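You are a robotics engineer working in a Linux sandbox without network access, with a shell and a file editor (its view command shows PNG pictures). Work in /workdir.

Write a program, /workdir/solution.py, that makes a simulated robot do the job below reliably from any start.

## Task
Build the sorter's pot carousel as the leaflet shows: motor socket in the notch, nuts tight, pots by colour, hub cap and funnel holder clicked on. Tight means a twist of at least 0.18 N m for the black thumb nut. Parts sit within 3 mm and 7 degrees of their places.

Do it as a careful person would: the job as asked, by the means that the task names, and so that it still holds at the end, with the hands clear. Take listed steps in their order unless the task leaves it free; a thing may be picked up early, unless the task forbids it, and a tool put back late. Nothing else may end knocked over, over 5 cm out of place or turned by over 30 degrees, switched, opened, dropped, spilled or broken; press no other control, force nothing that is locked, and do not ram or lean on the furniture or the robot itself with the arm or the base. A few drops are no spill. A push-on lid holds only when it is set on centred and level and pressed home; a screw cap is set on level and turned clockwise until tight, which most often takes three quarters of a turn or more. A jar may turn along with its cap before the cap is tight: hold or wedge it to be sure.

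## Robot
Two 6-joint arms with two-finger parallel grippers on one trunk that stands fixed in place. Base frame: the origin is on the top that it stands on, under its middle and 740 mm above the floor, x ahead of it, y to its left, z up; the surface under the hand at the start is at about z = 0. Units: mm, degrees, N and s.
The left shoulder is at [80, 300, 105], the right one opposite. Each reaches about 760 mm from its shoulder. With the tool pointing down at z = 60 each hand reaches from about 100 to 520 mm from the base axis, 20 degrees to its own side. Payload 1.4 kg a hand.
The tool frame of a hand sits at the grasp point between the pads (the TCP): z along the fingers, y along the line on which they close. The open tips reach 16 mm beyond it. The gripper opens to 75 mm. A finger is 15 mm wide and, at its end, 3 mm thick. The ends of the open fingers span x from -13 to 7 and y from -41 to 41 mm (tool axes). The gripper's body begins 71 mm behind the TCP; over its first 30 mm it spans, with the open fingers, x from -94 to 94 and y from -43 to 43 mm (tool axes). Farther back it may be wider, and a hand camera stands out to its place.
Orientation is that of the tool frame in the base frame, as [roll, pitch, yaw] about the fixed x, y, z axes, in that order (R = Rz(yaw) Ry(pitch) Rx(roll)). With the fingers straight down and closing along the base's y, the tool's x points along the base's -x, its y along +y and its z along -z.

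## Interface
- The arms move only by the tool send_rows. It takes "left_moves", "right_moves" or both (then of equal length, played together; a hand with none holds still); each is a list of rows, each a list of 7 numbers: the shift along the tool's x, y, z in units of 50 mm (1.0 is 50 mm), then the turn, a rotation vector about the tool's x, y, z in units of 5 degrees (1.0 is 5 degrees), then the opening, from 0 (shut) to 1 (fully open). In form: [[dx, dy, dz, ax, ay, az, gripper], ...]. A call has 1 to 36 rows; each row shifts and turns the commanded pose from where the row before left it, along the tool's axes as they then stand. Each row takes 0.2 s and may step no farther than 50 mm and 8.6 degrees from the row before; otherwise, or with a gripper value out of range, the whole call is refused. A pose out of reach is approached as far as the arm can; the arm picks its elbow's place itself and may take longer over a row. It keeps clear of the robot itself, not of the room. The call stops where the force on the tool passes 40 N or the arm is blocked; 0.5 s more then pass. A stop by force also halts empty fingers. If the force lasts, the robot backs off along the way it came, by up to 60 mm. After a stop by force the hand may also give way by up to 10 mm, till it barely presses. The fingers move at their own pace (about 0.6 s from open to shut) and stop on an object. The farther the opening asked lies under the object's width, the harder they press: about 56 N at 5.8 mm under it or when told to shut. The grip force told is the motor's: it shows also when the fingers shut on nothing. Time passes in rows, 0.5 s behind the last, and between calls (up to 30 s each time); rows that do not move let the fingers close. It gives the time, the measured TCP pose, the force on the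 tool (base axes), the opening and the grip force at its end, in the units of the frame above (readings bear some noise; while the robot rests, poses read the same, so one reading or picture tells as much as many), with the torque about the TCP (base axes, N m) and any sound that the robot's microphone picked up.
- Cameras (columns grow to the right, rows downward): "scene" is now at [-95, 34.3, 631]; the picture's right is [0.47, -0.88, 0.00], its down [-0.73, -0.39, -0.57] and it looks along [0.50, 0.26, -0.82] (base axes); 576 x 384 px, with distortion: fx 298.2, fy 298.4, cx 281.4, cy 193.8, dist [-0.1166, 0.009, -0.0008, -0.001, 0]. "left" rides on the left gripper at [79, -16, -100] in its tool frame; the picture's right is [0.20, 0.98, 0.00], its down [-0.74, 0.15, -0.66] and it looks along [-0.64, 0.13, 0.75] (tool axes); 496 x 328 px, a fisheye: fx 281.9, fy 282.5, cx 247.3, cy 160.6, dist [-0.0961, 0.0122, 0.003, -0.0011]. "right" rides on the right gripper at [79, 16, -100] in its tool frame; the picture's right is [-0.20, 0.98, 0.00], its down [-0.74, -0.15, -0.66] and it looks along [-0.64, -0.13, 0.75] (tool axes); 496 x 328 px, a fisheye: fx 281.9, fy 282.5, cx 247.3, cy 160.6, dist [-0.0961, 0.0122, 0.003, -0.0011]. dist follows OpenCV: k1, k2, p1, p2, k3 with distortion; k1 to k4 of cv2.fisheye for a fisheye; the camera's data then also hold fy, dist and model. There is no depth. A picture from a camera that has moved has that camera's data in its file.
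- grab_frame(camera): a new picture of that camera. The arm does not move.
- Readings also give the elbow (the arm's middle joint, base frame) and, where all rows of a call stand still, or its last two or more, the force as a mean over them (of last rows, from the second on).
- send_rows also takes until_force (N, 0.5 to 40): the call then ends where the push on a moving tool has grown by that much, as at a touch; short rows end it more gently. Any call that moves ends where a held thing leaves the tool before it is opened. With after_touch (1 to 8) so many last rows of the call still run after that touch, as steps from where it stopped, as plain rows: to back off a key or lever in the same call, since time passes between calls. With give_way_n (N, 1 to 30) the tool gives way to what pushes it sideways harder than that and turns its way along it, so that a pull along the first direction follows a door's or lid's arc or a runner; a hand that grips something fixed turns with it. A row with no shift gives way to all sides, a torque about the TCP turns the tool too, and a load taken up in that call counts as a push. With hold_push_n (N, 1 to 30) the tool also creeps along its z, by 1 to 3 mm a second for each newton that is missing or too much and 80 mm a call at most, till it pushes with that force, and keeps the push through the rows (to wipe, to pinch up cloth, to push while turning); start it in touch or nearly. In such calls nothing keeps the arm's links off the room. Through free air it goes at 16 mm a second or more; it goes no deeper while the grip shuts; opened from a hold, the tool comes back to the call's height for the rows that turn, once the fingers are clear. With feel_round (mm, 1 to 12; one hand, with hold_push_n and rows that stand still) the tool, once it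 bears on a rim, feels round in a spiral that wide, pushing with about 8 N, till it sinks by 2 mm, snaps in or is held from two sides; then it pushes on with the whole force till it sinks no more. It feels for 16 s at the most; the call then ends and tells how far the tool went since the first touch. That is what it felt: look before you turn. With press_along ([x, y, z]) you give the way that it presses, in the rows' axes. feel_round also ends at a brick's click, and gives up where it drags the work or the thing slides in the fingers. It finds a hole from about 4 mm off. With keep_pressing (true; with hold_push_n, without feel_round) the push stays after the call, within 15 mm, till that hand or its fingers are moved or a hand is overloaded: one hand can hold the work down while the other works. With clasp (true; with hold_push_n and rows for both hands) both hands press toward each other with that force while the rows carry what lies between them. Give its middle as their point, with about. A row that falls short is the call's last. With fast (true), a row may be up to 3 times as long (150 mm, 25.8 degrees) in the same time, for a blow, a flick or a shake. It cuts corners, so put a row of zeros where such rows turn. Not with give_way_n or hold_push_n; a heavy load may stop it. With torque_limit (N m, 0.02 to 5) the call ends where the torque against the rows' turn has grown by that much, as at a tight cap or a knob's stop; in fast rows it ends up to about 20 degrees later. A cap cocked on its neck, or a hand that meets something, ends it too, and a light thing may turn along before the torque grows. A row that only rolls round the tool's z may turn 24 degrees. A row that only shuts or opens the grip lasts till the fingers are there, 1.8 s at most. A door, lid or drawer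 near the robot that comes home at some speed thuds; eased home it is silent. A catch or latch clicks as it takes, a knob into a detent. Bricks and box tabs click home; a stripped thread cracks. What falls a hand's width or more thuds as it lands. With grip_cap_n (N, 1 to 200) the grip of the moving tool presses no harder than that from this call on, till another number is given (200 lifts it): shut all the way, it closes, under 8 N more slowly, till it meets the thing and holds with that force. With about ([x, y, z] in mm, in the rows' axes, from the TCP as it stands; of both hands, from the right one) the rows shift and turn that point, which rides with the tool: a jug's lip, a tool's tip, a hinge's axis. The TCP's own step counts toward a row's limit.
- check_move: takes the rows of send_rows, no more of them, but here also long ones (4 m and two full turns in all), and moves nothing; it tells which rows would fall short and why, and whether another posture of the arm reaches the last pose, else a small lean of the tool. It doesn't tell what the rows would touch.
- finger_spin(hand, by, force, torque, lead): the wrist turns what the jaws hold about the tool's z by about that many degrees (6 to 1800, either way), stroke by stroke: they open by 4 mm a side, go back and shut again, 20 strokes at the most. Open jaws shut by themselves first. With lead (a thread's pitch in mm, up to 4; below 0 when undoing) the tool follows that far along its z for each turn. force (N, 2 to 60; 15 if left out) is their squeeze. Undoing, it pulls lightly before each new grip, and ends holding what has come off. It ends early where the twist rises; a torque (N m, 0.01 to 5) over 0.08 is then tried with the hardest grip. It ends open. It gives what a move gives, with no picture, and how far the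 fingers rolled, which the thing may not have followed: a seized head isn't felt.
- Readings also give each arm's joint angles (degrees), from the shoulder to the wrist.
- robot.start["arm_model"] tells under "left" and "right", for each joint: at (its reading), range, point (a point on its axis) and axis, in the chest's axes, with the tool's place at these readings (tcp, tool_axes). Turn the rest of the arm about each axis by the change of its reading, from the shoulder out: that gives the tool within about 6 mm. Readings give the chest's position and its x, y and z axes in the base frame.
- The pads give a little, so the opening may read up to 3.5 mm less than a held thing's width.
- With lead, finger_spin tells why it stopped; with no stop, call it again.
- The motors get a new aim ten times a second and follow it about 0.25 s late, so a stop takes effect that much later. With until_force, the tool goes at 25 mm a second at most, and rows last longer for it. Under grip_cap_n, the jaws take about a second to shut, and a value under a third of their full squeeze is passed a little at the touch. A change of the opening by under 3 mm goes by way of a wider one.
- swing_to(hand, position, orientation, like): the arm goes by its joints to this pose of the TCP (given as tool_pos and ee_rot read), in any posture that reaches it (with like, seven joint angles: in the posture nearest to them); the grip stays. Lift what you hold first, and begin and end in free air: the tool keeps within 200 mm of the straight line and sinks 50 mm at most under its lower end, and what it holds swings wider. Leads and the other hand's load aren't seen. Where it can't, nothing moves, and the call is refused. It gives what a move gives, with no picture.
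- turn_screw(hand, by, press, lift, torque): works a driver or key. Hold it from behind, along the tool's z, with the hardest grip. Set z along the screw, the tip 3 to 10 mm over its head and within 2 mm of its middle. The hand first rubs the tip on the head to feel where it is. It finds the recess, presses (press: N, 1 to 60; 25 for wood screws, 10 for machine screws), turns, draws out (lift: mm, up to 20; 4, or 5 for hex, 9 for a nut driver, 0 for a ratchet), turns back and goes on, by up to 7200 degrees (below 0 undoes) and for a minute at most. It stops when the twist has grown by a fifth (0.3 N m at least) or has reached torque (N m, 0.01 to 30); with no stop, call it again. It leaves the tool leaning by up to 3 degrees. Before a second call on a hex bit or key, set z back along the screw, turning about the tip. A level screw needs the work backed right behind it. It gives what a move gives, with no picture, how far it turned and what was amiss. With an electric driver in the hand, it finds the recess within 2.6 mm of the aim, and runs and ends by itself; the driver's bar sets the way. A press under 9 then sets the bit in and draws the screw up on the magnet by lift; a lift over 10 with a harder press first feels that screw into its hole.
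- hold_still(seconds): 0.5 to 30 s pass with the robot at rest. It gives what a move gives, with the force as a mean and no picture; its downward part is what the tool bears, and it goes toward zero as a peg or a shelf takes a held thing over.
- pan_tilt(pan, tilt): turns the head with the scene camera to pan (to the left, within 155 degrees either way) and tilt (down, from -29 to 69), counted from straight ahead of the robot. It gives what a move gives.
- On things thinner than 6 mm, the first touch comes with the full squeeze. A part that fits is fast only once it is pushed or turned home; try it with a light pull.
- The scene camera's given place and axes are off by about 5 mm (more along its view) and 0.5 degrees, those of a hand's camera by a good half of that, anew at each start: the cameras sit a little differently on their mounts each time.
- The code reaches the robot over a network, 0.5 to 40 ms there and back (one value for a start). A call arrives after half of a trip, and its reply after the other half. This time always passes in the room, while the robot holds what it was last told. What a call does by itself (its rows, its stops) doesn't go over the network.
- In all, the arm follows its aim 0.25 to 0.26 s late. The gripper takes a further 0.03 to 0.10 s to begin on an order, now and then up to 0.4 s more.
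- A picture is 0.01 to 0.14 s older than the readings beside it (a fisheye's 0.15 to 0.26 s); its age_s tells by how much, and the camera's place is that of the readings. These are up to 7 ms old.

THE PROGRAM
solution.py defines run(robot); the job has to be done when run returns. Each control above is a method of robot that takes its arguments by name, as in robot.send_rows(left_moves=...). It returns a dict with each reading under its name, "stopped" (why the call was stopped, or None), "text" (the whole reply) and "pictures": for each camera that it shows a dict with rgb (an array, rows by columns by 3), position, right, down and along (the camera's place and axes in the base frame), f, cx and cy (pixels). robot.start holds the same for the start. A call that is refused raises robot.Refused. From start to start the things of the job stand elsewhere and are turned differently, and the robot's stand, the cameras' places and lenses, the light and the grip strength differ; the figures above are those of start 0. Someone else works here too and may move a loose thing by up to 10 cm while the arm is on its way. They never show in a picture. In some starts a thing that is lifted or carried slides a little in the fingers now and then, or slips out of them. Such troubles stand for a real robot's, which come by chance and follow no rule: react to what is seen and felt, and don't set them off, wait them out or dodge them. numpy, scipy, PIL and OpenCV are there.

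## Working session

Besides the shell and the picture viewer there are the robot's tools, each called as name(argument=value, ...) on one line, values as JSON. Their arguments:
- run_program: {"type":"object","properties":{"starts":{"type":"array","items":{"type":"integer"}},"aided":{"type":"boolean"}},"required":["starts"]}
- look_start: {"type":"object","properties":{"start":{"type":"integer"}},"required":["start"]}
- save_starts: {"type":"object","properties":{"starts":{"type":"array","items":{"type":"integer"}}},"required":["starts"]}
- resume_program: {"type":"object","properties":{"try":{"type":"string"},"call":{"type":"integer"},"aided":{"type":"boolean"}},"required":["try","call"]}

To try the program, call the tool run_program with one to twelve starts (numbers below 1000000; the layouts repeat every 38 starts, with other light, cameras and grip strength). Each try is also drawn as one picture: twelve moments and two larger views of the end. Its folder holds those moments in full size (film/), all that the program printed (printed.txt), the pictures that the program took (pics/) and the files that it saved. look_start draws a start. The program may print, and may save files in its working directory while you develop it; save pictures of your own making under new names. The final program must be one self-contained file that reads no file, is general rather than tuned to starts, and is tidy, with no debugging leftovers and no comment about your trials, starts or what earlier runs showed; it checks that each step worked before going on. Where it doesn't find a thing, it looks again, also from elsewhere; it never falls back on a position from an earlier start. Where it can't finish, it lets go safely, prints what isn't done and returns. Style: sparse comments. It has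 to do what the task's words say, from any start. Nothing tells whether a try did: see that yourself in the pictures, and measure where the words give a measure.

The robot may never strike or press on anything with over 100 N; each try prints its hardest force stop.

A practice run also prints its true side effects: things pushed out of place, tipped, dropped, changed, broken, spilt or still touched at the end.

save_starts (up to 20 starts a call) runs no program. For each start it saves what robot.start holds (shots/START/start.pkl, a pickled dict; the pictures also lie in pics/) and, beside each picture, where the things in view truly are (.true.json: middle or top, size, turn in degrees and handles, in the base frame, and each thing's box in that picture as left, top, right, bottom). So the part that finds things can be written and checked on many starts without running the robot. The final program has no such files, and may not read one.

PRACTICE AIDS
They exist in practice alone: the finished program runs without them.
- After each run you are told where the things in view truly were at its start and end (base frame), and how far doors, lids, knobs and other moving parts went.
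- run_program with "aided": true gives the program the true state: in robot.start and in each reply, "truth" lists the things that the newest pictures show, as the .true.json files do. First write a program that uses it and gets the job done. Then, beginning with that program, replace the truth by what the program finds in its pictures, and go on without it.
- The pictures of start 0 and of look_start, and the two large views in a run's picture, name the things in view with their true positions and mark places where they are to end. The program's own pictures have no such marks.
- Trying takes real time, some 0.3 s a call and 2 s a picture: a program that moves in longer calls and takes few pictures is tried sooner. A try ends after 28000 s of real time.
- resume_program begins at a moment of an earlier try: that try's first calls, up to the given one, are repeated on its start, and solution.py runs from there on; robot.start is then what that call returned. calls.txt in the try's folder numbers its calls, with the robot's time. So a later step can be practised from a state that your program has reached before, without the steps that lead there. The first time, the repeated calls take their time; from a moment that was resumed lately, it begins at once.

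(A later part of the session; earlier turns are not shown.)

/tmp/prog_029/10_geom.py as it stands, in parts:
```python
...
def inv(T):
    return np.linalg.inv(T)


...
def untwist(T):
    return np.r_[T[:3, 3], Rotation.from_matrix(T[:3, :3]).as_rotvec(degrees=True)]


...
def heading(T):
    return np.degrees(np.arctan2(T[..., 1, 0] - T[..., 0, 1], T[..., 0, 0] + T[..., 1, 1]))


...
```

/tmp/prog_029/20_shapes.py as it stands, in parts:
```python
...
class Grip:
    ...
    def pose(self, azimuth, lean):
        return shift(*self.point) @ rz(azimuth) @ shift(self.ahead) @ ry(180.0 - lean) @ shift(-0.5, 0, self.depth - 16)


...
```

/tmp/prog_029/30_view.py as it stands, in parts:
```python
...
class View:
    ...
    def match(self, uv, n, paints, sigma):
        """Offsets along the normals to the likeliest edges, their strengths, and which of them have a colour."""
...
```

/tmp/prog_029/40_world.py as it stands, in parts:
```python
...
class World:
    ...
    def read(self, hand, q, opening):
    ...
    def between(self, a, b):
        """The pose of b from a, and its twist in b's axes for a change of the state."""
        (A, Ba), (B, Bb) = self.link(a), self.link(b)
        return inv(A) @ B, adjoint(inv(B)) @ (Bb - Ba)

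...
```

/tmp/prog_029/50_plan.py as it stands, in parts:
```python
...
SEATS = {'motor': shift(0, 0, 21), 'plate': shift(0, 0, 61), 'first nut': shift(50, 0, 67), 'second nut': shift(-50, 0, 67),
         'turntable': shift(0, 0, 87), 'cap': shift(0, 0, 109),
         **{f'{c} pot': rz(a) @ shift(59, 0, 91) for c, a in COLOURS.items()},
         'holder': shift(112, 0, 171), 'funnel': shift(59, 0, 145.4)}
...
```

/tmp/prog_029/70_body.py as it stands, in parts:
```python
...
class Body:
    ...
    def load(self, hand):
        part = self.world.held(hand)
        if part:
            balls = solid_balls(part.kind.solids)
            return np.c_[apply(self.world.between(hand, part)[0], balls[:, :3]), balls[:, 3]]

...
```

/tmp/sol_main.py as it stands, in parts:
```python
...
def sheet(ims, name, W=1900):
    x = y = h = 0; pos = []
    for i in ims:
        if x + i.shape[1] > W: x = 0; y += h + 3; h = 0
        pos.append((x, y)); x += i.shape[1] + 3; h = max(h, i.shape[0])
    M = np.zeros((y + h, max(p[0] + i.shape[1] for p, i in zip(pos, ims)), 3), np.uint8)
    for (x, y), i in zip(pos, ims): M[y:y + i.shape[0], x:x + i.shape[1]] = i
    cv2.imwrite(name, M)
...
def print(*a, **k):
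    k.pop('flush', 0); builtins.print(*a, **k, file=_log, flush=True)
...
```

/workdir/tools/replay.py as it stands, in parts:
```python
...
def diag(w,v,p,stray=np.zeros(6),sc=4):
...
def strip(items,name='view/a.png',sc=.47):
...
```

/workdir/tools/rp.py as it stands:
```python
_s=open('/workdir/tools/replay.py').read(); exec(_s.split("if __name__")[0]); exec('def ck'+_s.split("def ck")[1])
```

```bash
cd /workdir && cat prog/40_world.py prog/30_view.py
```

```text
# ---------------------------------------------------------------- the estimate of arms, cameras and parts

PLAY = np.array([0.15, 0.13, 0.13, 0.17, 0.17, 0.22])
OFFSETS = np.array([0.6, 0.7, 0.7, 2.5, 2.0, 2.8])
FLEX = np.array([0, 0.04, 0.03, 0.55, 0.45, 0])


class Trouble(Exception):
    pass


class Lost(Trouble):
    def __init__(self, part):
        super().__init__(f'the {part.name} is not where it was')
        self.part = part


class Node:
    """A pose T from a parent (a node, a hand or None for the room), and six numbers of the state that correct it."""

    def __init__(self, index, name=None, kind=None):
        self.at, self.name, self.kind = slice(index, index + 6), name, kind
        self.parent = self.T = None
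        self.sure = False


class World:
    """One Kalman filter: per arm the joints' offsets, flex and play; then the cameras' and the parts' poses."""

    def __init__(self):
        self.arm = {'left': 0, 'right': 18}
        self.cameras = {name: Node(36 + 6 * k) for k, name in enumerate([*SIDE, 'scene'])}
        self.feet = {'left': Node(54), 'right': Node(60)}
        self.parts = {name: Node(66 + 6 * k, name, kind) for k, (name, kind) in enumerate(KINDS.items())}
        self.x = np.zeros(66 + 6 * len(KINDS))
        self.P = np.zeros((len(self.x),) * 2)
        self.q, self.opening, self.hands, self.sound = {}, {}, list(SIDE), None
        for hand, k in self.arm.items():
            self.x[k + 6:k + 12] = FLEX
            self.P[k:k + 18, k:k + 18] = np.diag(np.r_[OFFSETS, 0.4 * FLEX, PLAY] ** 2)
            self.put(self.feet[hand], shift(60, 300 * SIDE[hand], 0), (10, 8, 5, 0.4, 0.4, 0.01))
            self.x[self.feet[hand].at] = 0, 0, 0, 0, -0.95, 0
            self.put(self.cameras[hand], camera_mount(hand), (1.7, 1.7, 3.3, 0.2, 0.2, 0.2), hand)
        self.put(self.cameras['scene'], np.eye(4), (3.5, 3.5, 7, 0.4, 0.4, 0.4))

    def known(self):
        return [part for part in self.parts.values() if part.T is not None]

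    def held(self, hand):
        return next((part for part in self.known() if part.parent == hand), None)

    def put(self, node, T, sigma, parent=None):
        node.T, node.parent = T, parent
        self.x[node.at] = self.P[node.at] = self.P[:, node.at] = 0
        self.loosen(node, sigma)

    def loosen(self, node, sigma):
        """Adds doubt about a node's pose, along and about its parent's axes."""
        R = np.kron(np.eye(2), node.T[:3, :3])
        self.P[node.at, node.at] += R.T @ np.diag(np.square(sigma)) @ R

    def renewed(self, hand, q):
        """The state's slice for an arm's play, and the share of it that is new once the arm has moved to q."""
        moved = np.abs(q - self.q.get(hand, q))
        fresh = np.minimum(0.5 * np.minimum(np.maximum(moved - 0.08, 0) / 0.6, 1) + moved.max() / 40, 1)
        return slice(self.arm[hand] + 12, self.arm[hand] + 18), fresh

    def read(self, hand, q, opening):
        play, fresh = self.renewed(hand, q)
        keep = np.sqrt(1 - fresh)
        self.x[play] *= keep
        self.P[play] *= keep[:, None]
        self.P[:, play] *= keep
        self.P[play, play] += np.diag(fresh * PLAY ** 2)
        self.q[hand], self.opening[hand] = q, opening

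    def errors(self, hand, q):
        """The matrix that gives true minus read joint angles from the state."""
        part, E = self.held(hand), np.zeros((6, len(self.x)))
        torque = gravity(hand, q, part.kind.mass if part else 0.0)
        E[:, self.arm[hand]:self.arm[hand] + 18] = np.c_[np.eye(6), np.diag(torque), np.eye(6)]
        return E

    def true_joints(self, hand, q=None):
        q = self.q[hand] if q is None else q
        return q + self.errors(hand, q) @ self.x

    def joints(self, hand, T):
        """The readings at which the tool will truly be at T."""
        q, x = ik(hand, inv(self.root(hand)) @ T), self.x.copy()
        if np.isnan(q).any():
            raise Trouble('a pose is out of reach')
        guess = q - self.errors(hand, q) @ x
        play, fresh = self.renewed(hand, guess)
        x[play] *= np.sqrt(1 - fresh)
        return q - self.errors(hand, guess) @ x

    def root(self, hand):
        return self.pose(self.feet[hand]) @ inv(self.feet[hand].T)

    def link(self, node):
        """A node's pose in the room, and its twist for a change of the state."""
        if node is None:
            return np.eye(4), np.zeros((6, len(self.x)))
        if isinstance(node, str):
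            E, root = self.errors(node, self.q[node]), self.root(node)
            q = self.q[node] + E @ self.x
            return root @ fk(node, q), self.link(self.feet[node])[1] + adjoint(root) @ jacobian(node, q, 0) @ E
        T, B = self.link(node.parent)
        T = T @ node.T @ twist(self.x[node.at])
        B[:, node.at] += adjoint(T)
        return T, B

    def pose(self, node):
        if isinstance(node, str):
            return self.root(node) @ fk(node, self.true_joints(node))
        return np.eye(4) if node is None else self.pose(node.parent) @ node.T @ twist(self.x[node.at])

    def between(self, a, b):
        """The pose of b from a, and its twist in b's axes for a change of the state."""
        (A, Ba), (B, Bb) = self.link(a), self.link(b)
        return inv(A) @ B, adjoint(inv(B)) @ (Bb - Ba)

    def attach(self, node, parent, turn=0.0):
        """Gives a node another parent, and may turn its axes about its z."""
        T, B = self.between(parent, node)
        T, B = T @ rz(turn), adjoint(rz(-turn)) @ B
        self.P[node.at] = B @ self.P
        self.P[:, node.at] = self.P @ B.T
        node.T, node.parent, self.x[node.at] = T, parent, 0

    def update(self, a, b, T, H, push=np.zeros(6)):
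        """Takes in that b lies at T from a, with the information H."""
        before = self.x.copy()
        for _ in range(3):
            now, B = self.between(a, b)
            PB = self.P @ B.T
            gain = PB @ inv(np.eye(6) + H @ B @ PB)
            self.x = before + gain @ (H @ (untwist(inv(now) @ T) + B @ (self.x - before)) + push)
        self.P -= gain @ H @ PB.T
        self.P = (self.P + self.P.T) / 2

    def tie(self, a, b, T, sigma):
        """Takes in that b lies at T from a, with these doubts along and about a's axes."""
        R = np.kron(np.eye(2), T[:3, :3])
        self.update(a, b, T, R.T @ np.diag(1 / np.square(sigma)) @ R)

    def centre(self, part, hand, point):
        """Takes in that the shut fingers have brought a point of the part, and its axis, into their middle."""
        T = self.between(hand, part)[0]
        n = T[1, :3]
        J = np.array([np.r_[n, np.radians(np.cross(point, n))] / 0.3, np.r_[0, 0, 0, np.cross((0, 0, 1), n)] / 1.5])
        off = np.array([apply(T, point)[1] / 0.3, np.degrees(n[2]) / 1.5])
        self.update(hand, part, T, J.T @ J, -J.T @ off)

    def camera(self, view):
        node = self.cameras[view.camera]
        if view.camera == 'scene':
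            node.T = view.told
        return node

    def family(self, part):
        """A part and all that is mounted on it."""
        return [part] + [p for child in self.known() if child.parent is part for p in self.family(child)]

    def scene(self, view, without=()):
        """The shapes that may hide things in a view, in its camera's axes."""
        shapes = [(part.kind.shape, self.pose(part)) for part in self.known() if part not in without]
        for hand, (q, opening) in view.posture.items():
            frames = self.root(hand) @ np.array(chain(hand, self.true_joints(hand, q)))
            shapes += [(FINGERS[s], frames[6] @ shift(0, s * opening / 2, 0)) for s in FINGERS] + [(PALM, frames[6])]
            shapes += [(FOOT, self.pose(self.feet[hand])), *zip(LIMBS[:2] if hand == view.camera else LIMBS, frames)]
            shapes += [] if hand == view.camera else [(BRACKET, frames[6])]
        back = inv(self.pose(self.camera(view)))
        return [(shape, back @ T) for shape, T in shapes + [(MAST, np.eye(4))]]

    def view(self, camera, data):
        return View(camera, data, {hand: (self.q[hand], self.opening[hand]) for hand in SIDE})

    def take_in(self, view, node, fit, doubt):
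        soften = inv(np.eye(6) + fit.H @ np.diag(np.square(doubt)))
        self.update(self.camera(view), node, fit.T, soften @ fit.H, soften @ fit.b)

    def in_sight(self, view, part):
        T = self.between(self.camera(view), part)[0]
        return len(view.outline(part.kind.shape, T, self.scene(view, [part]))[0]) > 60

    def see(self, view, part, stray=None, loose=None):
        """Corrects the estimate by a part's edges, if they show in place or where loose may have strayed. Gives a score."""
        T, B = self.between(self.camera(view), part)
        others, loose = self.scene(view, [part]), loose or part
        doubt = np.array([2, 2, 2, 1, 1, 1] if part.kind.rough else [0.15] * 6)
        prior = B @ self.P @ B.T + np.diag(doubt ** 2)
        fit = view.refine(part.kind.shape, T, prior, others)
        score = fit.score if fit and fit.surprise < 30 else 0.0
        if stray is not None and score < 0.8:
            D = B[:, loose.at] @ np.kron(np.eye(2), loose.T[:3, :3]).T * stray
            wide = view.refine(part.kind.shape, T, prior + D @ D.T, others)
            if wide and wide.surprise < 30 and wide.count > 45 and wide.score > max(score + 0.08, 0.58):
                fit, score = wide, wide.score
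                self.loosen(loose, stray)
        if score < (0.6 if stray is None else 0.5) or fit.count < 14 + 11 * view.fisheye:
            return 0.0
        self.take_in(view, part, fit, doubt)
        return score

    def see_fingers(self, view):
        """Finds the camera's true place on the hand from the outline of the open fingers."""
        hand, half = view.camera, self.opening[view.camera] / 2
        pair = joined([(FINGERS[s], shift(0, s * half, 0)) for s in FINGERS])
        T, B = self.between(self.cameras[hand], hand)
        doubt = np.array([0.25, 0.15, 0.25, 0.2, 0.2, 0.2])
        fit = view.refine(pair, T, B @ self.P @ B.T + np.diag(doubt ** 2),
                          only=lambda P, paints: (paints.min(1) == 0) & (P[:, 2] > -34))
        if fit is None or fit.score < 0.7:
            return False
        self.take_in(view, hand, fit, doubt)
        return True


# ---------------------------------------------------------------- pictures

HUES = {'teal': (178, 22, 0.15, 0.4), 'orange': (20, 12, 0.45, 0.75), 'red': (357, 16, 0.35, 0.65), 'yellow': (47, 12, 0.45, 0.75),
        'green': (125, 30, 0.2, 0.5), 'blue': (222, 18, 0.4, 0.7), 'brass': (44, 14, 0.2, 0.85)}


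def sample(image, uv):
    flat = uv.reshape(-1, 1, 2) if uv.ndim == 2 else uv.reshape(-1, uv.shape[-2], 2)
    if flat.size == 0:
        return np.zeros(uv.shape[:-1] + image.shape[2:])
    out = cv2.remap(image, flat.astype(np.float32), None, cv2.INTER_LINEAR, borderMode=cv2.BORDER_REPLICATE)
    return out.reshape(uv.shape[:-1] + image.shape[2:])


def cast(scene, rays):
    """Distance, paint, normal and number of the first shape that each ray meets; all in the camera's axes."""
    dist, normal = np.full(len(rays), 1e4), np.zeros((len(rays), 3))
    paint, which = np.zeros(len(rays), int), np.full(len(rays), -1)
    for k, (shape, T) in enumerate(scene):
        d, face = shape.cast(-T[:3, 3] @ T[:3, :3], rays @ T[:3, :3])
        hit = np.flatnonzero(d < dist)
        dist[hit], paint[hit], which[hit] = d[hit], shape.paint[face[hit]], k
        normal[hit] = shape.normal[face[hit]] @ T[:3, :3].T
    return dist, paint, normal, which


class View:
    def __init__(self, camera, data, posture):
        self.camera, self.posture, self.rgb = camera, posture, np.ascontiguousarray(data['rgb'])
        self.h, self.w = self.rgb.shape[:2]
        self.f = np.array([data['f'], data.get('fy', data['f'])], float)
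        self.c = np.array([data['cx'], data['cy']], float)
        self.dist, self.fisheye = np.array(data.get('dist', np.zeros(5)), float), data.get('model') == 'fisheye'
        u, _, vt = np.linalg.svd(np.array([data['right'], data['down'], data['along']], float).T)
        self.told = frame(u @ vt, data['position'])
        rgb = cv2.GaussianBlur(self.rgb.astype(np.float32), (0, 0), 0.6)
        self.img = rgb / max(np.percentile(rgb.max(2), 80), 20).astype(np.float32)
        y = self.img @ np.float32([0.3, 0.5, 0.2])
        self.tone = np.dstack([y, (self.img[..., 0] - y) * 0.9, (self.img[..., 2] - y) * 0.9])
        self.hsv = cv2.cvtColor(self.img + np.float32(0.02), cv2.COLOR_RGB2HSV)
        self.open = np.ones((self.h, self.w), np.float32)
        if self.fisheye:
            self.open[norm(np.dstack(np.mgrid[:self.h, :self.w][::-1]) - self.c, axis=2) > 262] = 0
        self.keys = {}

    def pixels(self, P):
        """Pixels of points in the camera's axes."""
        x, y, z, k = P[..., 0], P[..., 1], P[..., 2], self.dist
        if self.fisheye:
            r = np.hypot(x, y) + 1e-9
            t = np.arctan2(r, z)
            s = np.minimum(t, 1.45) ** 2
            g = t * (1 + s * (k[0] + s * (k[1] + s * (k[2] + s * k[3])))) / r
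            return np.stack([x * g, y * g], -1) * self.f + self.c
        x, y = x / np.maximum(z, 0.01), y / np.maximum(z, 0.01)
        s = np.minimum(x * x + y * y, 3.0)
        g = 1 + s * (k[0] + s * (k[1] + s * k[4]))
        return np.stack([x * g + 2 * k[2] * x * y + k[3] * (s + 2 * x * x),
                         y * g + 2 * k[3] * x * y + k[2] * (s + 2 * y * y)], -1) * self.f + self.c

    def rays(self, uv):
        target = (np.asarray(uv, float) - self.c) / self.f
        v = target.copy()
        for _ in range(8):
            r = norm(v, axis=-1, keepdims=True) + 1e-9
            d = np.concatenate([v / r * np.sin(r), np.cos(r)] if self.fisheye else [v, np.ones_like(r)], -1)
            v = v + 1.15 * (target - (self.pixels(d) - self.c) / self.f)
        return unit(d)

    def shows(self, uv, rim=3):
        inside = np.all((uv > rim) & (uv < (self.w - 1 - rim, self.h - 1 - rim)), -1)
        return inside & (sample(self.open, np.clip(uv, -9, 999)) > 0.9)

    def key(self, paint):
        """How much each pixel looks like the paint, 0 to 1; None for a paint with no colour of its own."""
        if paint not in self.keys:
            h, s, v = np.moveaxis(self.hsv, 2, 0)
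            key = None
            if paint in HUES:
                hue, width, pale, full = HUES[paint]
                key = ramp(np.abs(wrap(h - hue)), 1.3 * width, 0.7 * width) * ramp(s, pale, full)
            elif paint == 'black':
                r, g, b = np.moveaxis(self.img, 2, 0)
                light = np.maximum(r, g)
                around = np.clip(1.15 * cv2.morphologyEx(light, cv2.MORPH_CLOSE, np.ones((61, 61))), 0.3, 1)
                key = ramp(light / around, 0.66, 0.3) * ramp(r - b, 0.2, 0.1) * ramp(np.maximum(g - r, (b - r) / 2), 0.24, 0.15)
            elif paint == 'dark':
                key = ramp(v, 0.85, 0.25)
            self.keys[paint] = None if key is None else key.astype(np.float32)
        return self.keys[paint]

    def outline(self, shape, T, others=(), most=300):
        """Points on the edges of a shape that should show here: place, direction, and the paints to either side."""
        eye = inv(T)[:3, 3]
        front = shape.facing(eye)[shape.sides]
        e = np.flatnonzero((front[:, 0] != front[:, 1]) | (shape.sharp & front[:, 0]))
        A, B = shape.ends[e, 0], shape.ends[e, 1]
        mid = (A + B) / 2 - eye
        run = np.r_[0, np.cumsum(norm(np.cross(B - A, mid), axis=1) / (mid * mid).sum(1) * self.f[0])]
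        at = np.arange(0.7, run[-1], np.clip(run[-1] / most / 3, 1.5, 12))
        k = np.searchsorted(run, at) - 1
        P, along = A[k] + (B - A)[k] * ((at - run[k]) / np.diff(run)[k])[:, None], unit(B - A)[k]
        C = apply(T, P)
        ok = self.shows(self.pixels(C)) & (C[:, 2] > 10)
        P, C, along = P[ok], C[ok], along[ok]
        ray = unit(C)
        across = unit(np.cross(ray, along @ T[:3, :3].T)) / self.f[0]
        hits = cast([(shape, T), *others], np.vstack([ray + across * s for s in (-0.03, 0.03, -1.2, 1.2)]))
        dist, paint, normal, which = (a.reshape(4, len(P), *a.shape[1:]) for a in hits)
        dist = dist - norm(C, axis=1)
        ok = (np.abs(dist[:2].min(0)) < 1.2) & (dist[2:].min(0) > -12) & ((paint[0] != paint[1]) | (paint[2] == paint[3]))
        for a, b in ((0, 1), (2, 3)):
            apart = (which[a] != which[b]) & (paint[a] == PAINTS.index('plain'))
            ok &= (paint[a] != paint[b]) | apart | ((normal[a] * normal[b]).sum(1) < 0.8)
        ok = np.flatnonzero(ok)
        ok = ok[::max(1, round(len(ok) / most))]
        return P[ok], along[ok], paint[2:].T[ok]

    def traces(self, T, P, along):
        """Pixels of edge points, the edges' normals, and the slopes along these with a twist of the shape."""
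        C = apply(T, P)
        uv = self.pixels(C)
        D = np.stack([(self.pixels(C + 0.01 * T[:3, k]) - uv) / 0.01 for k in range(3)], 2)
        n = unit(np.einsum('nij,nj->ni', D, along))[:, ::-1] * (-1, 1)
        g = np.einsum('ni,nij->nj', n, D)
        return uv, n, np.c_[g, np.radians(np.cross(P, g))]

    def contrasts(self, paints):
        """For each coloured paint on just one side of edge points: its key, those points, and that side."""
        for p in np.unique(paints):
            side = (paints[:, 0] == p).astype(float) - (paints[:, 1] == p)
            if self.key(PAINTS[p]) is not None and side.any():
                yield self.key(PAINTS[p]), side != 0, side[side != 0]

    def match(self, uv, n, paints, sigma):
        """Offsets along the normals to the likeliest edges, their strengths, and which of them have a colour."""
        reach = int(2.5 * sigma) + 2
        s = np.arange(-2 * reach - 6, 2 * reach + 7) / 2
        line, beside = uv[:, None] + s[:, None] * n[:, None], n[:, None, ::-1] * (-1, 1)
        tone = sum(sample(self.tone, line + beside * k) for k in (-1.0, 0.0, 1.0)) / 3
        power = norm(tone[:, 8:-4] - tone[:, 4:-8], axis=2)
        gate, keyed = np.zeros(power.shape), np.zeros(len(n), bool)
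        for key, m, side in self.contrasts(paints):
            k = sample(key, line[m])
            change = (k[:, 1:-11] + k[:, 3:-9] - k[:, 9:-3] - k[:, 11:-1]) / 2 * side[:, None]
            gate[m], keyed = np.maximum(gate[m], ramp(change, 0.05, 0.4)), keyed | m
        gate[~keyed] = 1
        peak = (power[:, 1:-1] >= power[:, :-2]) & (power[:, 1:-1] > power[:, 2:]) & self.shows(line[:, 7:-7], 1)
        value = (power / (power + 0.1) * gate * ramp(power, 0.015, 0.04))[:, 1:-1] * peak
        i, k = np.arange(len(n)), np.argmax(value * np.exp(-0.5 * (s[7:-7] / (sigma + 1)) ** 2), 1)
        a, b, c = power[i, k], power[i, k + 1], power[i, k + 2]
        return s[k + 7] + 0.25 * np.clip((c - a) / (2 * b - a - c + 1e-6), -1, 1), value[i, k], keyed

    def best_shifts(self, uv, n, paints, spread, count):
        """Shifts in the picture, within a covariance, that lay the edge points on the most contrast."""
        reach = min(3 * np.sqrt(np.diag(spread).max()) + 2, 90)
        step = max(1.0, reach / 18)
        grid = np.dstack(np.meshgrid(*[np.arange(-reach, reach + 0.1, step)] * 2))
        few = slice(None, None, max(1, len(uv) // 130))
        spots, n, paints = grid.reshape(-1, 1, 2) + uv[few], n[few], paints[few]
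        gap = n * max(1.5, step)

        def change(image, m):
            image = cv2.GaussianBlur(image, (0, 0), 0.6 * step)
            return sample(image, spots[:, m] - gap[m]) - sample(image, spots[:, m] + gap[m])

        power = norm(change(self.tone, slice(None)), axis=2)
        value = 0.3 * power / (power + 0.15)
        for key, m, side in self.contrasts(paints):
            value[:, m] += change(key, m) * side
        value = (value * self.shows(spots)).mean(1).reshape(grid.shape[:2])
        value = (value - np.median(value)) * np.exp(-0.06 * ((grid @ inv(spread + np.eye(2))) * grid).sum(2))
        peaks = value >= cv2.dilate(value, np.ones((5, 5)))
        return grid[peaks][np.argsort(-value[peaks])[:count]]

    def refine(self, shape, T, prior, others=(), only=None):
        """Fits a shape's pose to the edges, from a guess with a covariance; None if too little of it shows."""
        def edges(y):
            P, along, paints = self.outline(shape, T @ twist(y), others)
            m = slice(None) if only is None else only(P, paints)
            return P[m], along[m], paints[m]

        first = edges(np.zeros(6))
        if len(first[0]) < 12:
            return None
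        uv, n, J = self.traces(T, *first[:2])
        sigma, starts, centre = np.sqrt(((J @ prior) * J).sum(1).mean()), [np.zeros(6)], first[0].mean(0)
        if sigma > 2.5:
            at = self.pixels(apply(T, centre))
            D = np.array([self.pixels(apply(T @ twist(0.01 * e), centre)) - at for e in np.eye(6)]).T / 0.01
            gain = prior @ D.T @ inv(D @ prior @ D.T + 0.1 * np.eye(2))
            starts = [gain @ s for s in self.best_shifts(uv, n, first[2], D @ prior @ D.T, 2)]
            sigma = np.sqrt(((J @ (prior - gain @ D @ prior)) * J).sum(1).mean() + (sigma / 6) ** 2)
        fits = [Fit(self, T, y, prior, edges, np.clip(sigma, 1.2, 7)) for y in starts]
        return max(fits, key=lambda fit: fit.score - 0.004 * fit.surprise)


class Fit:
    """A pose T in the camera's axes, the information that the picture gives on it, and how well the edges agree."""

    def __init__(self, view, T, y, prior, edges, sigma):
        self.T, self.score, self.surprise, self.count = T, 0.0, 0.0, 0
        for k, s in enumerate(np.r_[np.geomspace(sigma, 1.0, 3 + int(sigma)), 0.8, 0.8]):
            if k % 3 == 0:
                P, along, paints = edges(y)
                if len(P) < 12:
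                    return
            uv, n, J = view.traces(T @ twist(y), P, along)
            d, strength, keyed = view.match(uv, n, paints, s)
            w = strength * np.where(keyed, 1, 0.5) / (1 + (d / (0.7 * s)) ** 2) / (0.9 * s) ** 2
            J = np.c_[J, (paints[:, 1] == 0).astype(float) - (paints[:, 0] == 0)]
            H, b = J.T @ (J * w[:, None]), J.T @ (d * w)
            swell = H[:6, 6] / (H[6, 6] + 0.3 ** -2)
            H, b = H[:6, :6] - np.outer(swell, H[6, :6]), b[:6] - swell * b[6]
            step = np.linalg.solve(np.eye(6) + prior @ H, prior @ b - y)
            y = y + step
        hit = ramp(np.abs(d), 1.8, 0.8) * ramp(strength, 0.08, 0.3)
        self.T, self.H, self.b, self.count = T @ twist(y), H, b - H @ step, len(P)
        self.score = np.average(hit, weights=np.where(keyed, 1, 0.3))
        self.surprise = y @ np.linalg.solve(prior + 1e-6 * np.eye(6), y)
```

```bash
cd /workdir && export OMP_NUM_THREADS=1 OPENBLAS_NUM_THREADS=1 && cat > /tmp/a.py <<'E'
exec(open('/workdir/tools/rp.py').read())
strip([((29,113),[40,42,47,53,55,57])],sc=.55)
E
python3 /tmp/a.py
```

```text
(no output)
```

View /workdir/view/a.png

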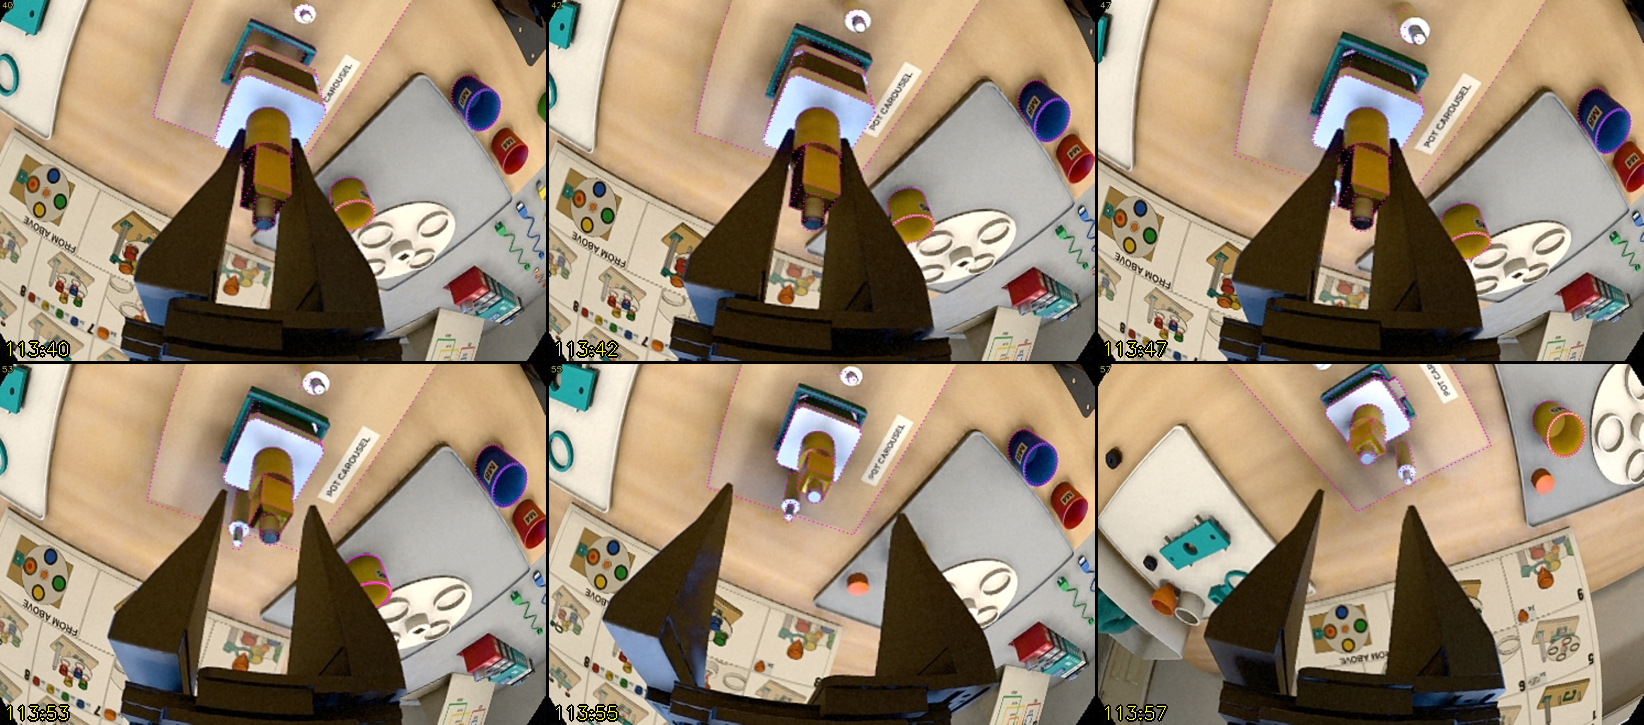

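```bash
cd /workdir && cat > tools/stat <<'E'
#!/usr/bin/env python3
# tools/stat RUNS PART REGEX
import sys,re,glob
for r in sys.argv[1].split(','):
  for d in sorted(glob.glob(f'/workdir/runs/{int(r):03d}_*')):
    part=None;out=[]
    for l in open(d+'/log.txt'):
        if l.startswith('CK'): part=re.match(r'CK \d+ (.*?)  t',l)[1]
        elif part and re.search(sys.argv[2],part) and re.search(sys.argv[3],l): out.append(re.sub(r' +',' ',l.strip()))
    if out: print(d.split('start')[1],*out,sep='\n   ' if len(sys.argv)>4 else ' ')
E
chmod +x tools/stat; tools/stat 26,29 motor 'gate|released'; grep -n "motor" prog/20_shapes.py
```

```text
41 [42] gate 13.4 [0 0] [-0.48 -0.35 9.76 -0.28 0.14 0.01] [48] released 0.59 [-0.55 -0.37 0.6 0.02 0.01 -0.12]
45 [41] gate 13.4 [0 0] [-0.55 -0.49 7.5 -1.07 0.3 -0.08] [47] released 0.67 [-0.41 -0.5 0.79 -0.04 0.27 0.18]
52 [49] gate 13.4 [0 0] [ 1.04 -0.72 4.96 -0.46 -1.05 0.09] [55] released 0.62 [ 0.51 -0.32 2.15 0.23 0.16 0.31]
54 [46] gate 13.4 [0 0] [-0.58 -0.59 7.17 -0.68 0.71 0.05] [52] released 0.73 [-0.22 -0.11 1.34 0.05 -0.1 0.11]
57 [44] gate 13.4 [0 0] [-0.59 -0.1 4.92 0.55 1.79 0.08] [50] released 0.7 [ 0.23 -0.14 0.38 0.21 0.06 -0.04]
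62 [42] gate 13.4 [0 0] [ 0.17 -0.42 6.61 -0.53 -0.74 0.13] [48] released 0.76 [-0.34 0.04 0.7 0.18 -0.2 0.14]
66 [42] gate 13.4 [0 0] [-0.13 -0.37 5.63 -1.28 0.17 -0. ] [48] released 0.7 [-0.04 0.09 0.93 0.31 -0.12 0.27]
69 [39] gate 13.4 [0 0] [ 0.03 0.22 9.16 -0.25 -0.6 -0.03] [45] released 0.7 [ 0.45 -0.14 2.07 0.52 0.39 0.05]
102 [40] gate 13.4 [0 0] [ 1.48 -3.27 14.96 -2.14 -0.81 0.72] [45] gate 13.4 [0 0] [-0.49 1.13 4.25 1.15 1. -0.02] [51] released 0.78 [ 0.21 -0.06 0.93 -0.22 -0.02 0.19]
105 [44] gate 13.4 [0 0] [ 4.72 -0.15 6.81 -0.18 -1.05 0.4 ] [50] released 0.71 [ 3.42 -0.12 1.94 0.6 0.41 0.26] [52] released 0.69 [-0.02 0.21 0.9 0.04 0.3 0.29]
111 [56] gate 13.4 [0 0] [-0.05 0.3 10.06 -0.54 -0.28 0.04] [62] released 0.72 [ 0.04 -0.61 0.53 -0.32 0.51 0.27]
113 [47] gate 13.4 [0 0] [ 5.11 -0.24 6.06 -1.19 -1.14 -0.12] [53] released 0.79 [ 3.72 0.1 1.28 -0.43 0.31 -0.3 ] [55] released 0.79 [ 3.17 -0.02 2.31 -0.22 0.55 -0.17]
80 [48] gate 13.4 [0 0] [-0.73 -0.41 5.15 0.02 1.92 -0.23] [54] released 0.6 [-0.17 -0.41 0.75 -0.32 -0.25 -0.1 ]
83 [47] gate 13.4 [0 0] [-0.36 -0.41 6.13 -0.98 0.51 0.17] [53] released 0.77 [-0.61 -0.14 0.5 0.19 0.15 0.46]
85 [42] gate 13.4 [0 0] [-0.57 -0.21 6.53 -0.1 1.29 0.05] [48] released 0.63 [ 0.56 -0.28 0.07 0.24 -0.37 -0.13]
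87 [45] gate 13.4 [0 0] [-0.49 0.54 6.89 0.3 1.39 0.15] [51] released 0.65 [-0.14 0.29 0.29 0.05 -0.18 -0.04]
93 [50] gate 13.4 [0 0] [-0.11 -0.49 6.4 -1.3 0.83 -0.29] [56] released 0.75 [ 0.07 0.13 1.37 0.37 -0.18 -0.17]
94 [40] gate 13.4 [0 0] [ 0.75 0.32 6.14 1.12 -0.66 0.12] [46] released 0.82 [ 0.19 -0.7 1.05 0.17 0.27 -0.2 ]
96 [38] gate 13.4 [0 0] [ 0.39 -0.14 8.65 -0.61 0.54 -0.12] [44] released 0.69 [ 0.47 0.04 0.82 0.31 -0.09 0.01]
97 [44] gate 13.4 [0 0] [ 0.73 -0.73 7.39 -0.61 -1.01 0.18] [50] released 0.74 [ 0.09 -0.37 1.52 0.3 0.39 -0.2 ]
158:def motor_kind():
228:    'base': base_kind(), 'motor': motor_kind(), 'plate': plate_kind(), 'turntable': turntable_kind(),
```

```bash
cd /workdir && sed -n 95,238p prog/20_shapes.py
```

```text
            order = np.argsort(-t)
            dist[near[i[order]]], face[near[i[order]]] = t[order], front[j[order]]
        return dist, face


def joined(shapes):
    return Shape([(apply(T, quads), paint) for shape, T in shapes for quads, paint in shape.skins])


def finger_shape(side):
    rows = [(-72, 3, -85, 3, 27, 27), (-38.1, 6.75, -54.5, 2.75, 18, 16), (-11.15, 6.65, -29.7, 0.98, 6.95, 6),
            (3.67, 6.73, -16.2, 0.11, 4.3, 3), (15.9, 5.95, -4.74, 0.09, 2.79, 1.5)]
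    L = np.array([[(f, i, z), (f, o, z), (b, ob, z), (b, i, z)] for z, f, b, i, o, ob in rows])
    L = np.array([[L[0].mean(0)] * 4, *L, [L[-1].mean(0)] * 4]) * (1, side, 1)
    return Shape([skin(L[:, ::side], 'dark')])


FINGERS = {side: finger_shape(side) for side in (-1, 1)}
PALM = Shape([block(-90, 4, -66, 66, -105, -61, 'dark')])
BRACKET = Shape([block(0, 100, -36, 36, -130, -88, 'dark'), block(-85, 0, -42, 42, -165, -105, 'dark')])
LIMBS = [Shape([skin([rounded(k * hx, k * hy, k * 14, z, 2) + (x, 0, 0)
                      for k, (z, x, hx, hy) in zip([0, *[1] * len(rows), 0], [rows[0], *rows, rows[-1]])], 'dark')]) for rows in (
    [(-15, 0, 34, 34), (30, 15, 38, 38), (68, 20, 25, 38)], [(0, 0, 30, 34), (110, 0, 25, 26), (250, 0, 30, 34)],
    [(-36, 0, 22, 38), (0, -15, 48, 42), (50, -45, 46, 40), (110, -60, 28, 32), (270, -60, 30, 32)],
    [(-34, 0, 34, 40), (100, 0, 34, 40)], [(-34, 0, 58, 36), (45, 0, 58, 36)])]
FOOT = Shape([block(-39, 39, -103, 103, 0, 5, 'dark'), rod(36, 5, 50, 'dark', n=12)])
MAST = Shape([rod(62, 0, 40, 'dark', -20, n=12)])


class Grip:
    """The fingers close across the part's y turned by an azimuth, so far ahead of a point and so deep past it."""

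    def __init__(self, point, width, depth, azimuths=range(0, 360, 15), leans=range(-24, 49, 6), ahead=0, cost=0.0):
        self.point, self.width, self.depth, self.ahead = np.array(point, float), width, depth, ahead
        self.azimuths, self.leans, self.cost = list(azimuths), list(leans), cost + (ahead / 25) ** 2

    def pose(self, azimuth, lean):
        return shift(*self.point) @ rz(azimuth) @ shift(self.ahead) @ ry(180.0 - lean) @ shift(-0.5, 0, self.depth - 16)


class Kind:
    """What a part looks like and how it is held; turns is the number of yaws that look alike, 0 if round."""

    def __init__(self, skins, solids, paint=None, grips=(), turns=1, mass=0.02, rough=False):
        self.shape, self.solids, self.paint = Shape(skins), np.array(solids, float), paint
        self.grips, self.turns, self.mass, self.rough = grips, turns, mass, rough


def base_kind():
    skins = [block(-40, 90, -25, 25, 0, 5, 'plain'), block(-85, 135, -70, 70, 5, 20.8, 'plain'),
             block(-32, 32, -63, -49, 20.8, 21, 'plain'),
             block(-25.4, 25.4, 22, 25.4, 20.8, 34.2, 'teal'), block(95.6, 128.4, -19.5, 19.5, 20.8, 25, 'teal'),
             block(103.1, 120.9, -8.9, 8.9, 25, 171, 'plain'), block(106.1, 117.9, -5.9, 5.9, 171, 186.3, 'plain')]
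    solids = [box(-85, 135, -70, 70, 0, 21), box(-26, 26, -26, 26, 21, 35), box(95, 129, -20, 20, 21, 25),
              box(103, 121, -9, 9, 21, 171), box(106, 118, -6, 6, 171, 187)]
    for s in (-1, 1):
        skins += [block(*sorted((22 * s, 25.4 * s)), -25.4, 22, 20.8, 34.2, 'teal'),
                  block(*sorted((10.2 * s, 22 * s)), -25.4, -22, 20.8, 34.2, 'teal'),
                  lathe([(0, 20.8), (6, 20.8), (6, 61), (2.8, 61), (2.8, 73.4), (0, 73.4)], 'plain', 50 * s, n=16)]
        solids += [drum(6, 21, 61, 50 * s), drum(3, 61, 74, 50 * s)]
    return Kind(skins, solids, 'teal')


def motor_kind():
    body = [rounded(21, 21, 3.2, z, 2) * (k, k, 1) for k, z in ((0, 0), (1, 0), (1, 9.1), (1, 30.6), (1, 40), (0, 40))]
    skins = [skin(body, ['plain', 'plain', 'dark', 'plain', 'plain']), rod(10.25, 40.1, 65.9, 'brass'),
             block(-6.9, 6.9, -6.9, 6.9, 65.9, 85.9, 'brass'), rod(3.5, 85.9, 97, 'plain', n=16),
             block(-7.8, 7.8, -27.9, -21, 0, 8.7, 'plain'), block(-14.2, 14.2, -21.2, -21, 11.9, 27.9, 'plain')]
    solids = [box(-21, 21, -21, 21, 0, 40), box(-8, 8, -28, -21, 0, 9), drum(10, 40, 86), drum(3.5, 86, 97)]
    return Kind(skins, solids, 'brass', [Grip((0, 0, 56), 20.5, 9)], mass=0.3)


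def plate_kind():
    skins = [skin([ring(r, 0, x, n=24), square(half, 20.9, 0, x, n=24), square(half, 20.9, 6, x, n=24),
                   ring(r, 6, x, n=24), ring(r, 0, x, n=24)], 'teal')
             for x, half, r in ((0, 38, 11.9), (-50, 12, 3.7), (50, 12, 3.7))]
    grips = [Grip((0, 0, 3), 42, depth, (0, 180), ahead=x, cost=cost)
             for depth, cost in ((5.5, 0), (1.8, 0.5), (0.2, 2)) for x in (0, -14, 14, -28, 28)]
    return Kind(skins, [box(-62, 62, -21, 21, 0, 6)], 'teal', grips, 2, 0.035)


def turntable_kind():
    hole = [square(7.1, 7.1, z, n=64) for z in (0, 22)]
    outside = [ring(r, z, n=64) for r, z in ((88.1, 0), (88.1, 4), (17, 4), (17, 22))]
    seats = [(59, 0), (0, 59), (-59, 0), (0, -59)]
    skins = [skin([hole[0], *outside, hole[1], hole[0]], 'plain')] + [tube(21.6, 24.3, 4, 11.2, 'plain', *p) for p in seats]
    solids = [drum(88, 0, 4), drum(17, 4, 22)] + [drum(24.5, 4, 11, *p) for p in seats]
    return Kind(skins, solids, None, [Grip((0, 0, 15), 34, 7)], 4, 0.12)


def holder_kind():
    socket = skin([square(k, k, z) for k, z in ((6.2, 0), (11, 0), (11, 20), (6.2, 20), (6.2, 0))], 'teal')
    skins = [tube(21.8, 26.8, 0, 6.4, 'teal', -53), block(-29, -11, -8, 8, 0, 6.4, 'teal'), socket]
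    solids = [drum(27, 0, 6.5, -53), box(-29, -11, -8, 8, 0, 6.5), box(-11, 11, -11, 11, 0, 20)]
    grips = [Grip((0, 0, 11.5), 22, 7, (0, 180)), Grip((0, 0, 14.5), 22, 5, (90, 270)),
             Grip((-53, 0, 3.2), 53.6, -0.5, [a + b for a in (0, 180) for b in range(-45, 46, 15)], cost=7)]
    return Kind(skins, solids, 'teal', grips)


def funnel_kind():
    profile = [(7, 0), (9, 0), (9, 5.8), (21, 22), (21, 31.8), (24, 31.8), (24, 46), (22, 46), (19.2, 22), (7, 5.8), (7, 0)]
    solids = [drum(10, 0, 8), drum(16, 8, 16), drum(21, 16, 32), drum(24, 32, 46)]
    grips = [Grip((0, 0, 39.5), 48, 5.5, leans=[*range(-108, -24, 12), *range(-24, 48, 6), *range(48, 120, 12)]),
             Grip((0, 0, 38), 48, 3, leans=[*range(-156, -119, 12), *range(120, 157, 12)])]
    return Kind([lathe(profile, 'orange')], solids, 'orange', grips, 0)


def pot_kind(colour):
    return Kind([lathe([(0, 0), (19.8, 0), (22.4, 36), (20.2, 36), (0, 16)], colour)], [drum(20.5, 0, 12), drum(22, 12, 36)],
                colour, [Grip((0, 0, 29), 43, 9)], 0)


def nut_kind():
    profile = [(3.4, 0), (6.9, 0), (6.9, 4), (12.85, 4), (12.85, 14), (3.4, 14), (3.4, 0)]
    grips = [Grip((0, 0, 9.5), 25.5, 4.5, leans=range(-18, 19, 6)), Grip((0, 0, 9.5), 25.5, 4.5, leans=(-24, 24, 30, 36, 42), cost=2.5)]
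    return Kind([lathe(profile, 'black', n=24)], [drum(7, 0, 4), drum(13, 4, 14)], 'black', grips, 0)


def cap_kind():
    profile = [(0, 0), (8.2, 0), (8.2, 3.3), (11.8, 3.3), (11.8, 16), (0, 16)]
    return Kind([lathe(profile, 'orange')], [drum(8.5, 0, 4), drum(12, 4, 16)], 'orange', [Grip((0, 0, 10), 24, 5.5)], 0)


def tray_kind(turns, skins=(), solids=()):
    loops = [rounded(140 - k, 145 - k, 12 - k, z) for k, z in ((0, 0), (0, 10), (2.5, 10), (2.5, 4))]
    walls = [box(-140, 140, *sorted((141 * s, 145 * s)), 0, 10) for s in (-1, 1)]
    walls += [box(*sorted((136 * s, 140 * s)), -145, 145, 0, 10) for s in (-1, 1)]
    return Kind([skin([loops[0] * (0, 0, 1), *loops, loops[-1] * (0, 0, 1)], 'plain'), *skins],
                [box(-140, 140, -145, 145, 0, 4), *walls, *solids], turns=turns, rough=True)


COLOURS = {'blue': 270, 'green': 180, 'yellow': 90, 'red': 0}
KINDS = {
    'base': base_kind(), 'motor': motor_kind(), 'plate': plate_kind(), 'turntable': turntable_kind(),
    'holder': holder_kind(), 'funnel': funnel_kind(), 'first nut': nut_kind(), 'second nut': nut_kind(),
    'cap': cap_kind(),
    **{f'{colour} pot': pot_kind(colour) for colour in COLOURS},
    'grey tray': tray_kind(2),
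    'white tray': tray_kind(1, [tube(21, 24, 4, 40, 'plain', 88, -88)],
                            [drum(25, 4, 40, 88, -88), box(-38, 22, -4, 4, 4, 12), box(-38, 22, 66, 74, 4, 12)]),
    'basket': Kind([skin([rounded(170 * k, 130 * k, 25 * k, z) for k, z in ((0, 0), (0.93, 0), (1, 80), (0, 80))], 'plain')],
                   [box(-170, 170, -130, 130, 0, 80, 20), box(-140, 140, -100, 100, 80, 125, 40)], turns=2, rough=True),
    'leaflet': Kind([block(0, 2, -210, 210, 0, 297, 'plain')], [box(0, 40, -210, 210, 0, 297)], rough=True),
}
```

```bash
cd /workdir && export OMP_NUM_THREADS=1 OPENBLAS_NUM_THREADS=1 && cat > /tmp/a.py <<'E'
exec(open('/workdir/tools/rp.py').read())
ims=[]
for n in (37,40,42,47,53,55):
    w,v,d=load((29,113),n); b,m=w.parts['base'],w.parts['motor']
    print(n,'base',untwist(w.pose(b)).round(1)[[0,1,2]],round(heading(w.pose(b)),1),'in hand',untwist(w.between('left',m)[0]).round(1)[:3],'rel',untwist(inv(SEATS['motor'])@w.between(b,m)[0]).round(1),'tool',w.pose('left')[:3,3].round(1))
    if n in (42,47,53):
        ims+=[diag(w,v,b),diag(w,v,m)]
sheet(ims,'view/a.png',1700)
E
python3 /tmp/a.py
```

```text
37 base [284.9 178.3   0.6] -170.8 in hand [ 0.9  0.1 62.1] rel [ 87.  132.   -2.4  -0.5  -0.3 -99. ] tool [220.1  32.5  81. ]
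40 base [285.  178.3   0.5] -170.8 in hand [ 0.6  0.4 62.1] rel [-0.5 -2.  60.7 -0.1  0.3  0.3] tool [285.4 180.2 144.3]
42 base [284.9 178.6   0.3] -170.8 in hand [ 4.4  0.5 68.1] rel [ 1.5 -1.1 27.4 -0.  -0.2  0.1] tool [283.8 179.5 116.9]
base score 0.75 surprise 0.4 n 159 [-0.02  0.21 -0.08  0.13  0.04 -0.1 ] {'plain/plain': (11, 0.81), 'teal/teal': (19, 0.9), 'none/plain': (84, 0.98), 'teal/plain': (46, 0.59)}
motor score 0.71 surprise 0.3 n 283 [ 0.06  0.1   0.08  0.05 -0.05  0.05] {'dark/plain': (56, 0.78), 'none/brass': (14, 0.16), 'brass/brass': (51, 0.82), 'none/plain': (11, 0.67), 'dark/dark': (4, 0.24), 'brass/plain': (31, 0.65), 'brass/dark': (17, 0.67), 'plain/plain': (96, 0.89), 'teal/plain': (3, 0.67)}
47 base [284.8 178.8   0.2] -170.8 in hand [ 4.5  0.4 68. ] rel [ 0.2 -0.4  5.7 -0.9 -1.2 -0. ] tool [286.5 178.4  95. ]
base score 0.61 surprise 0.8 n 166 [-0.66 -0.01  0.1   0.11  0.13  0.05] {'plain/plain': (23, 0.81), 'teal/teal': (19, 0.88), 'none/plain': (83, 0.97), 'teal/plain': (42, 0.34)}
motor score 0.61 surprise 0.1 n 267 [-0.01 -0.04  0.09 -0.07  0.06  0.01] {'dark/plain': (52, 0.59), 'none/brass': (7, 0.12), 'brass/brass': (52, 0.82), 'none/plain': (11, 0.73), 'dark/dark': (7, 0.28), 'brass/plain': (38, 0.44), 'brass/dark': (18, 0.59), 'plain/plain': (76, 0.89), 'teal/dark': (6, 0.83)}
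53 base [289.3 179.7  -0. ] -170.6 in hand [ 4.5  2.  90.4] rel [ 2.4  0.2  0.9 -0.  -0.6  0. ] tool [287.7 178.1 112.5]
base score 0.70 surprise 1.1 n 170 [ 0.57  0.5  -0.38  0.12 -0.11 -0.15] {'plain/plain': (30, 0.51), 'teal/teal': (19, 0.37), 'none/plain': (91, 0.77), 'teal/plain': (31, 0.73)}
motor score 0.75 surprise 3.4 n 238 [ 1.92  0.38  0.24 -0.35  0.8  -0.52] {'dark/plain': (36, 0.94), 'brass/brass': (51, 0.86), 'none/plain': (5, 0.77), 'dark/dark': (3, 0.1), 'brass/plain': (68, 0.68), 'plain/plain': (70, 0.84), 'teal/plain': (6, 0.48), 'teal/dark': (2, 1.0)}
55 base [288.9 179.6  -0.2] -170.7 in hand [  2.5  -0.6 120.5] rel [ 3.7  0.1  1.3 -0.4  0.3 -0.3] tool [284.9 181.  142.6]
```

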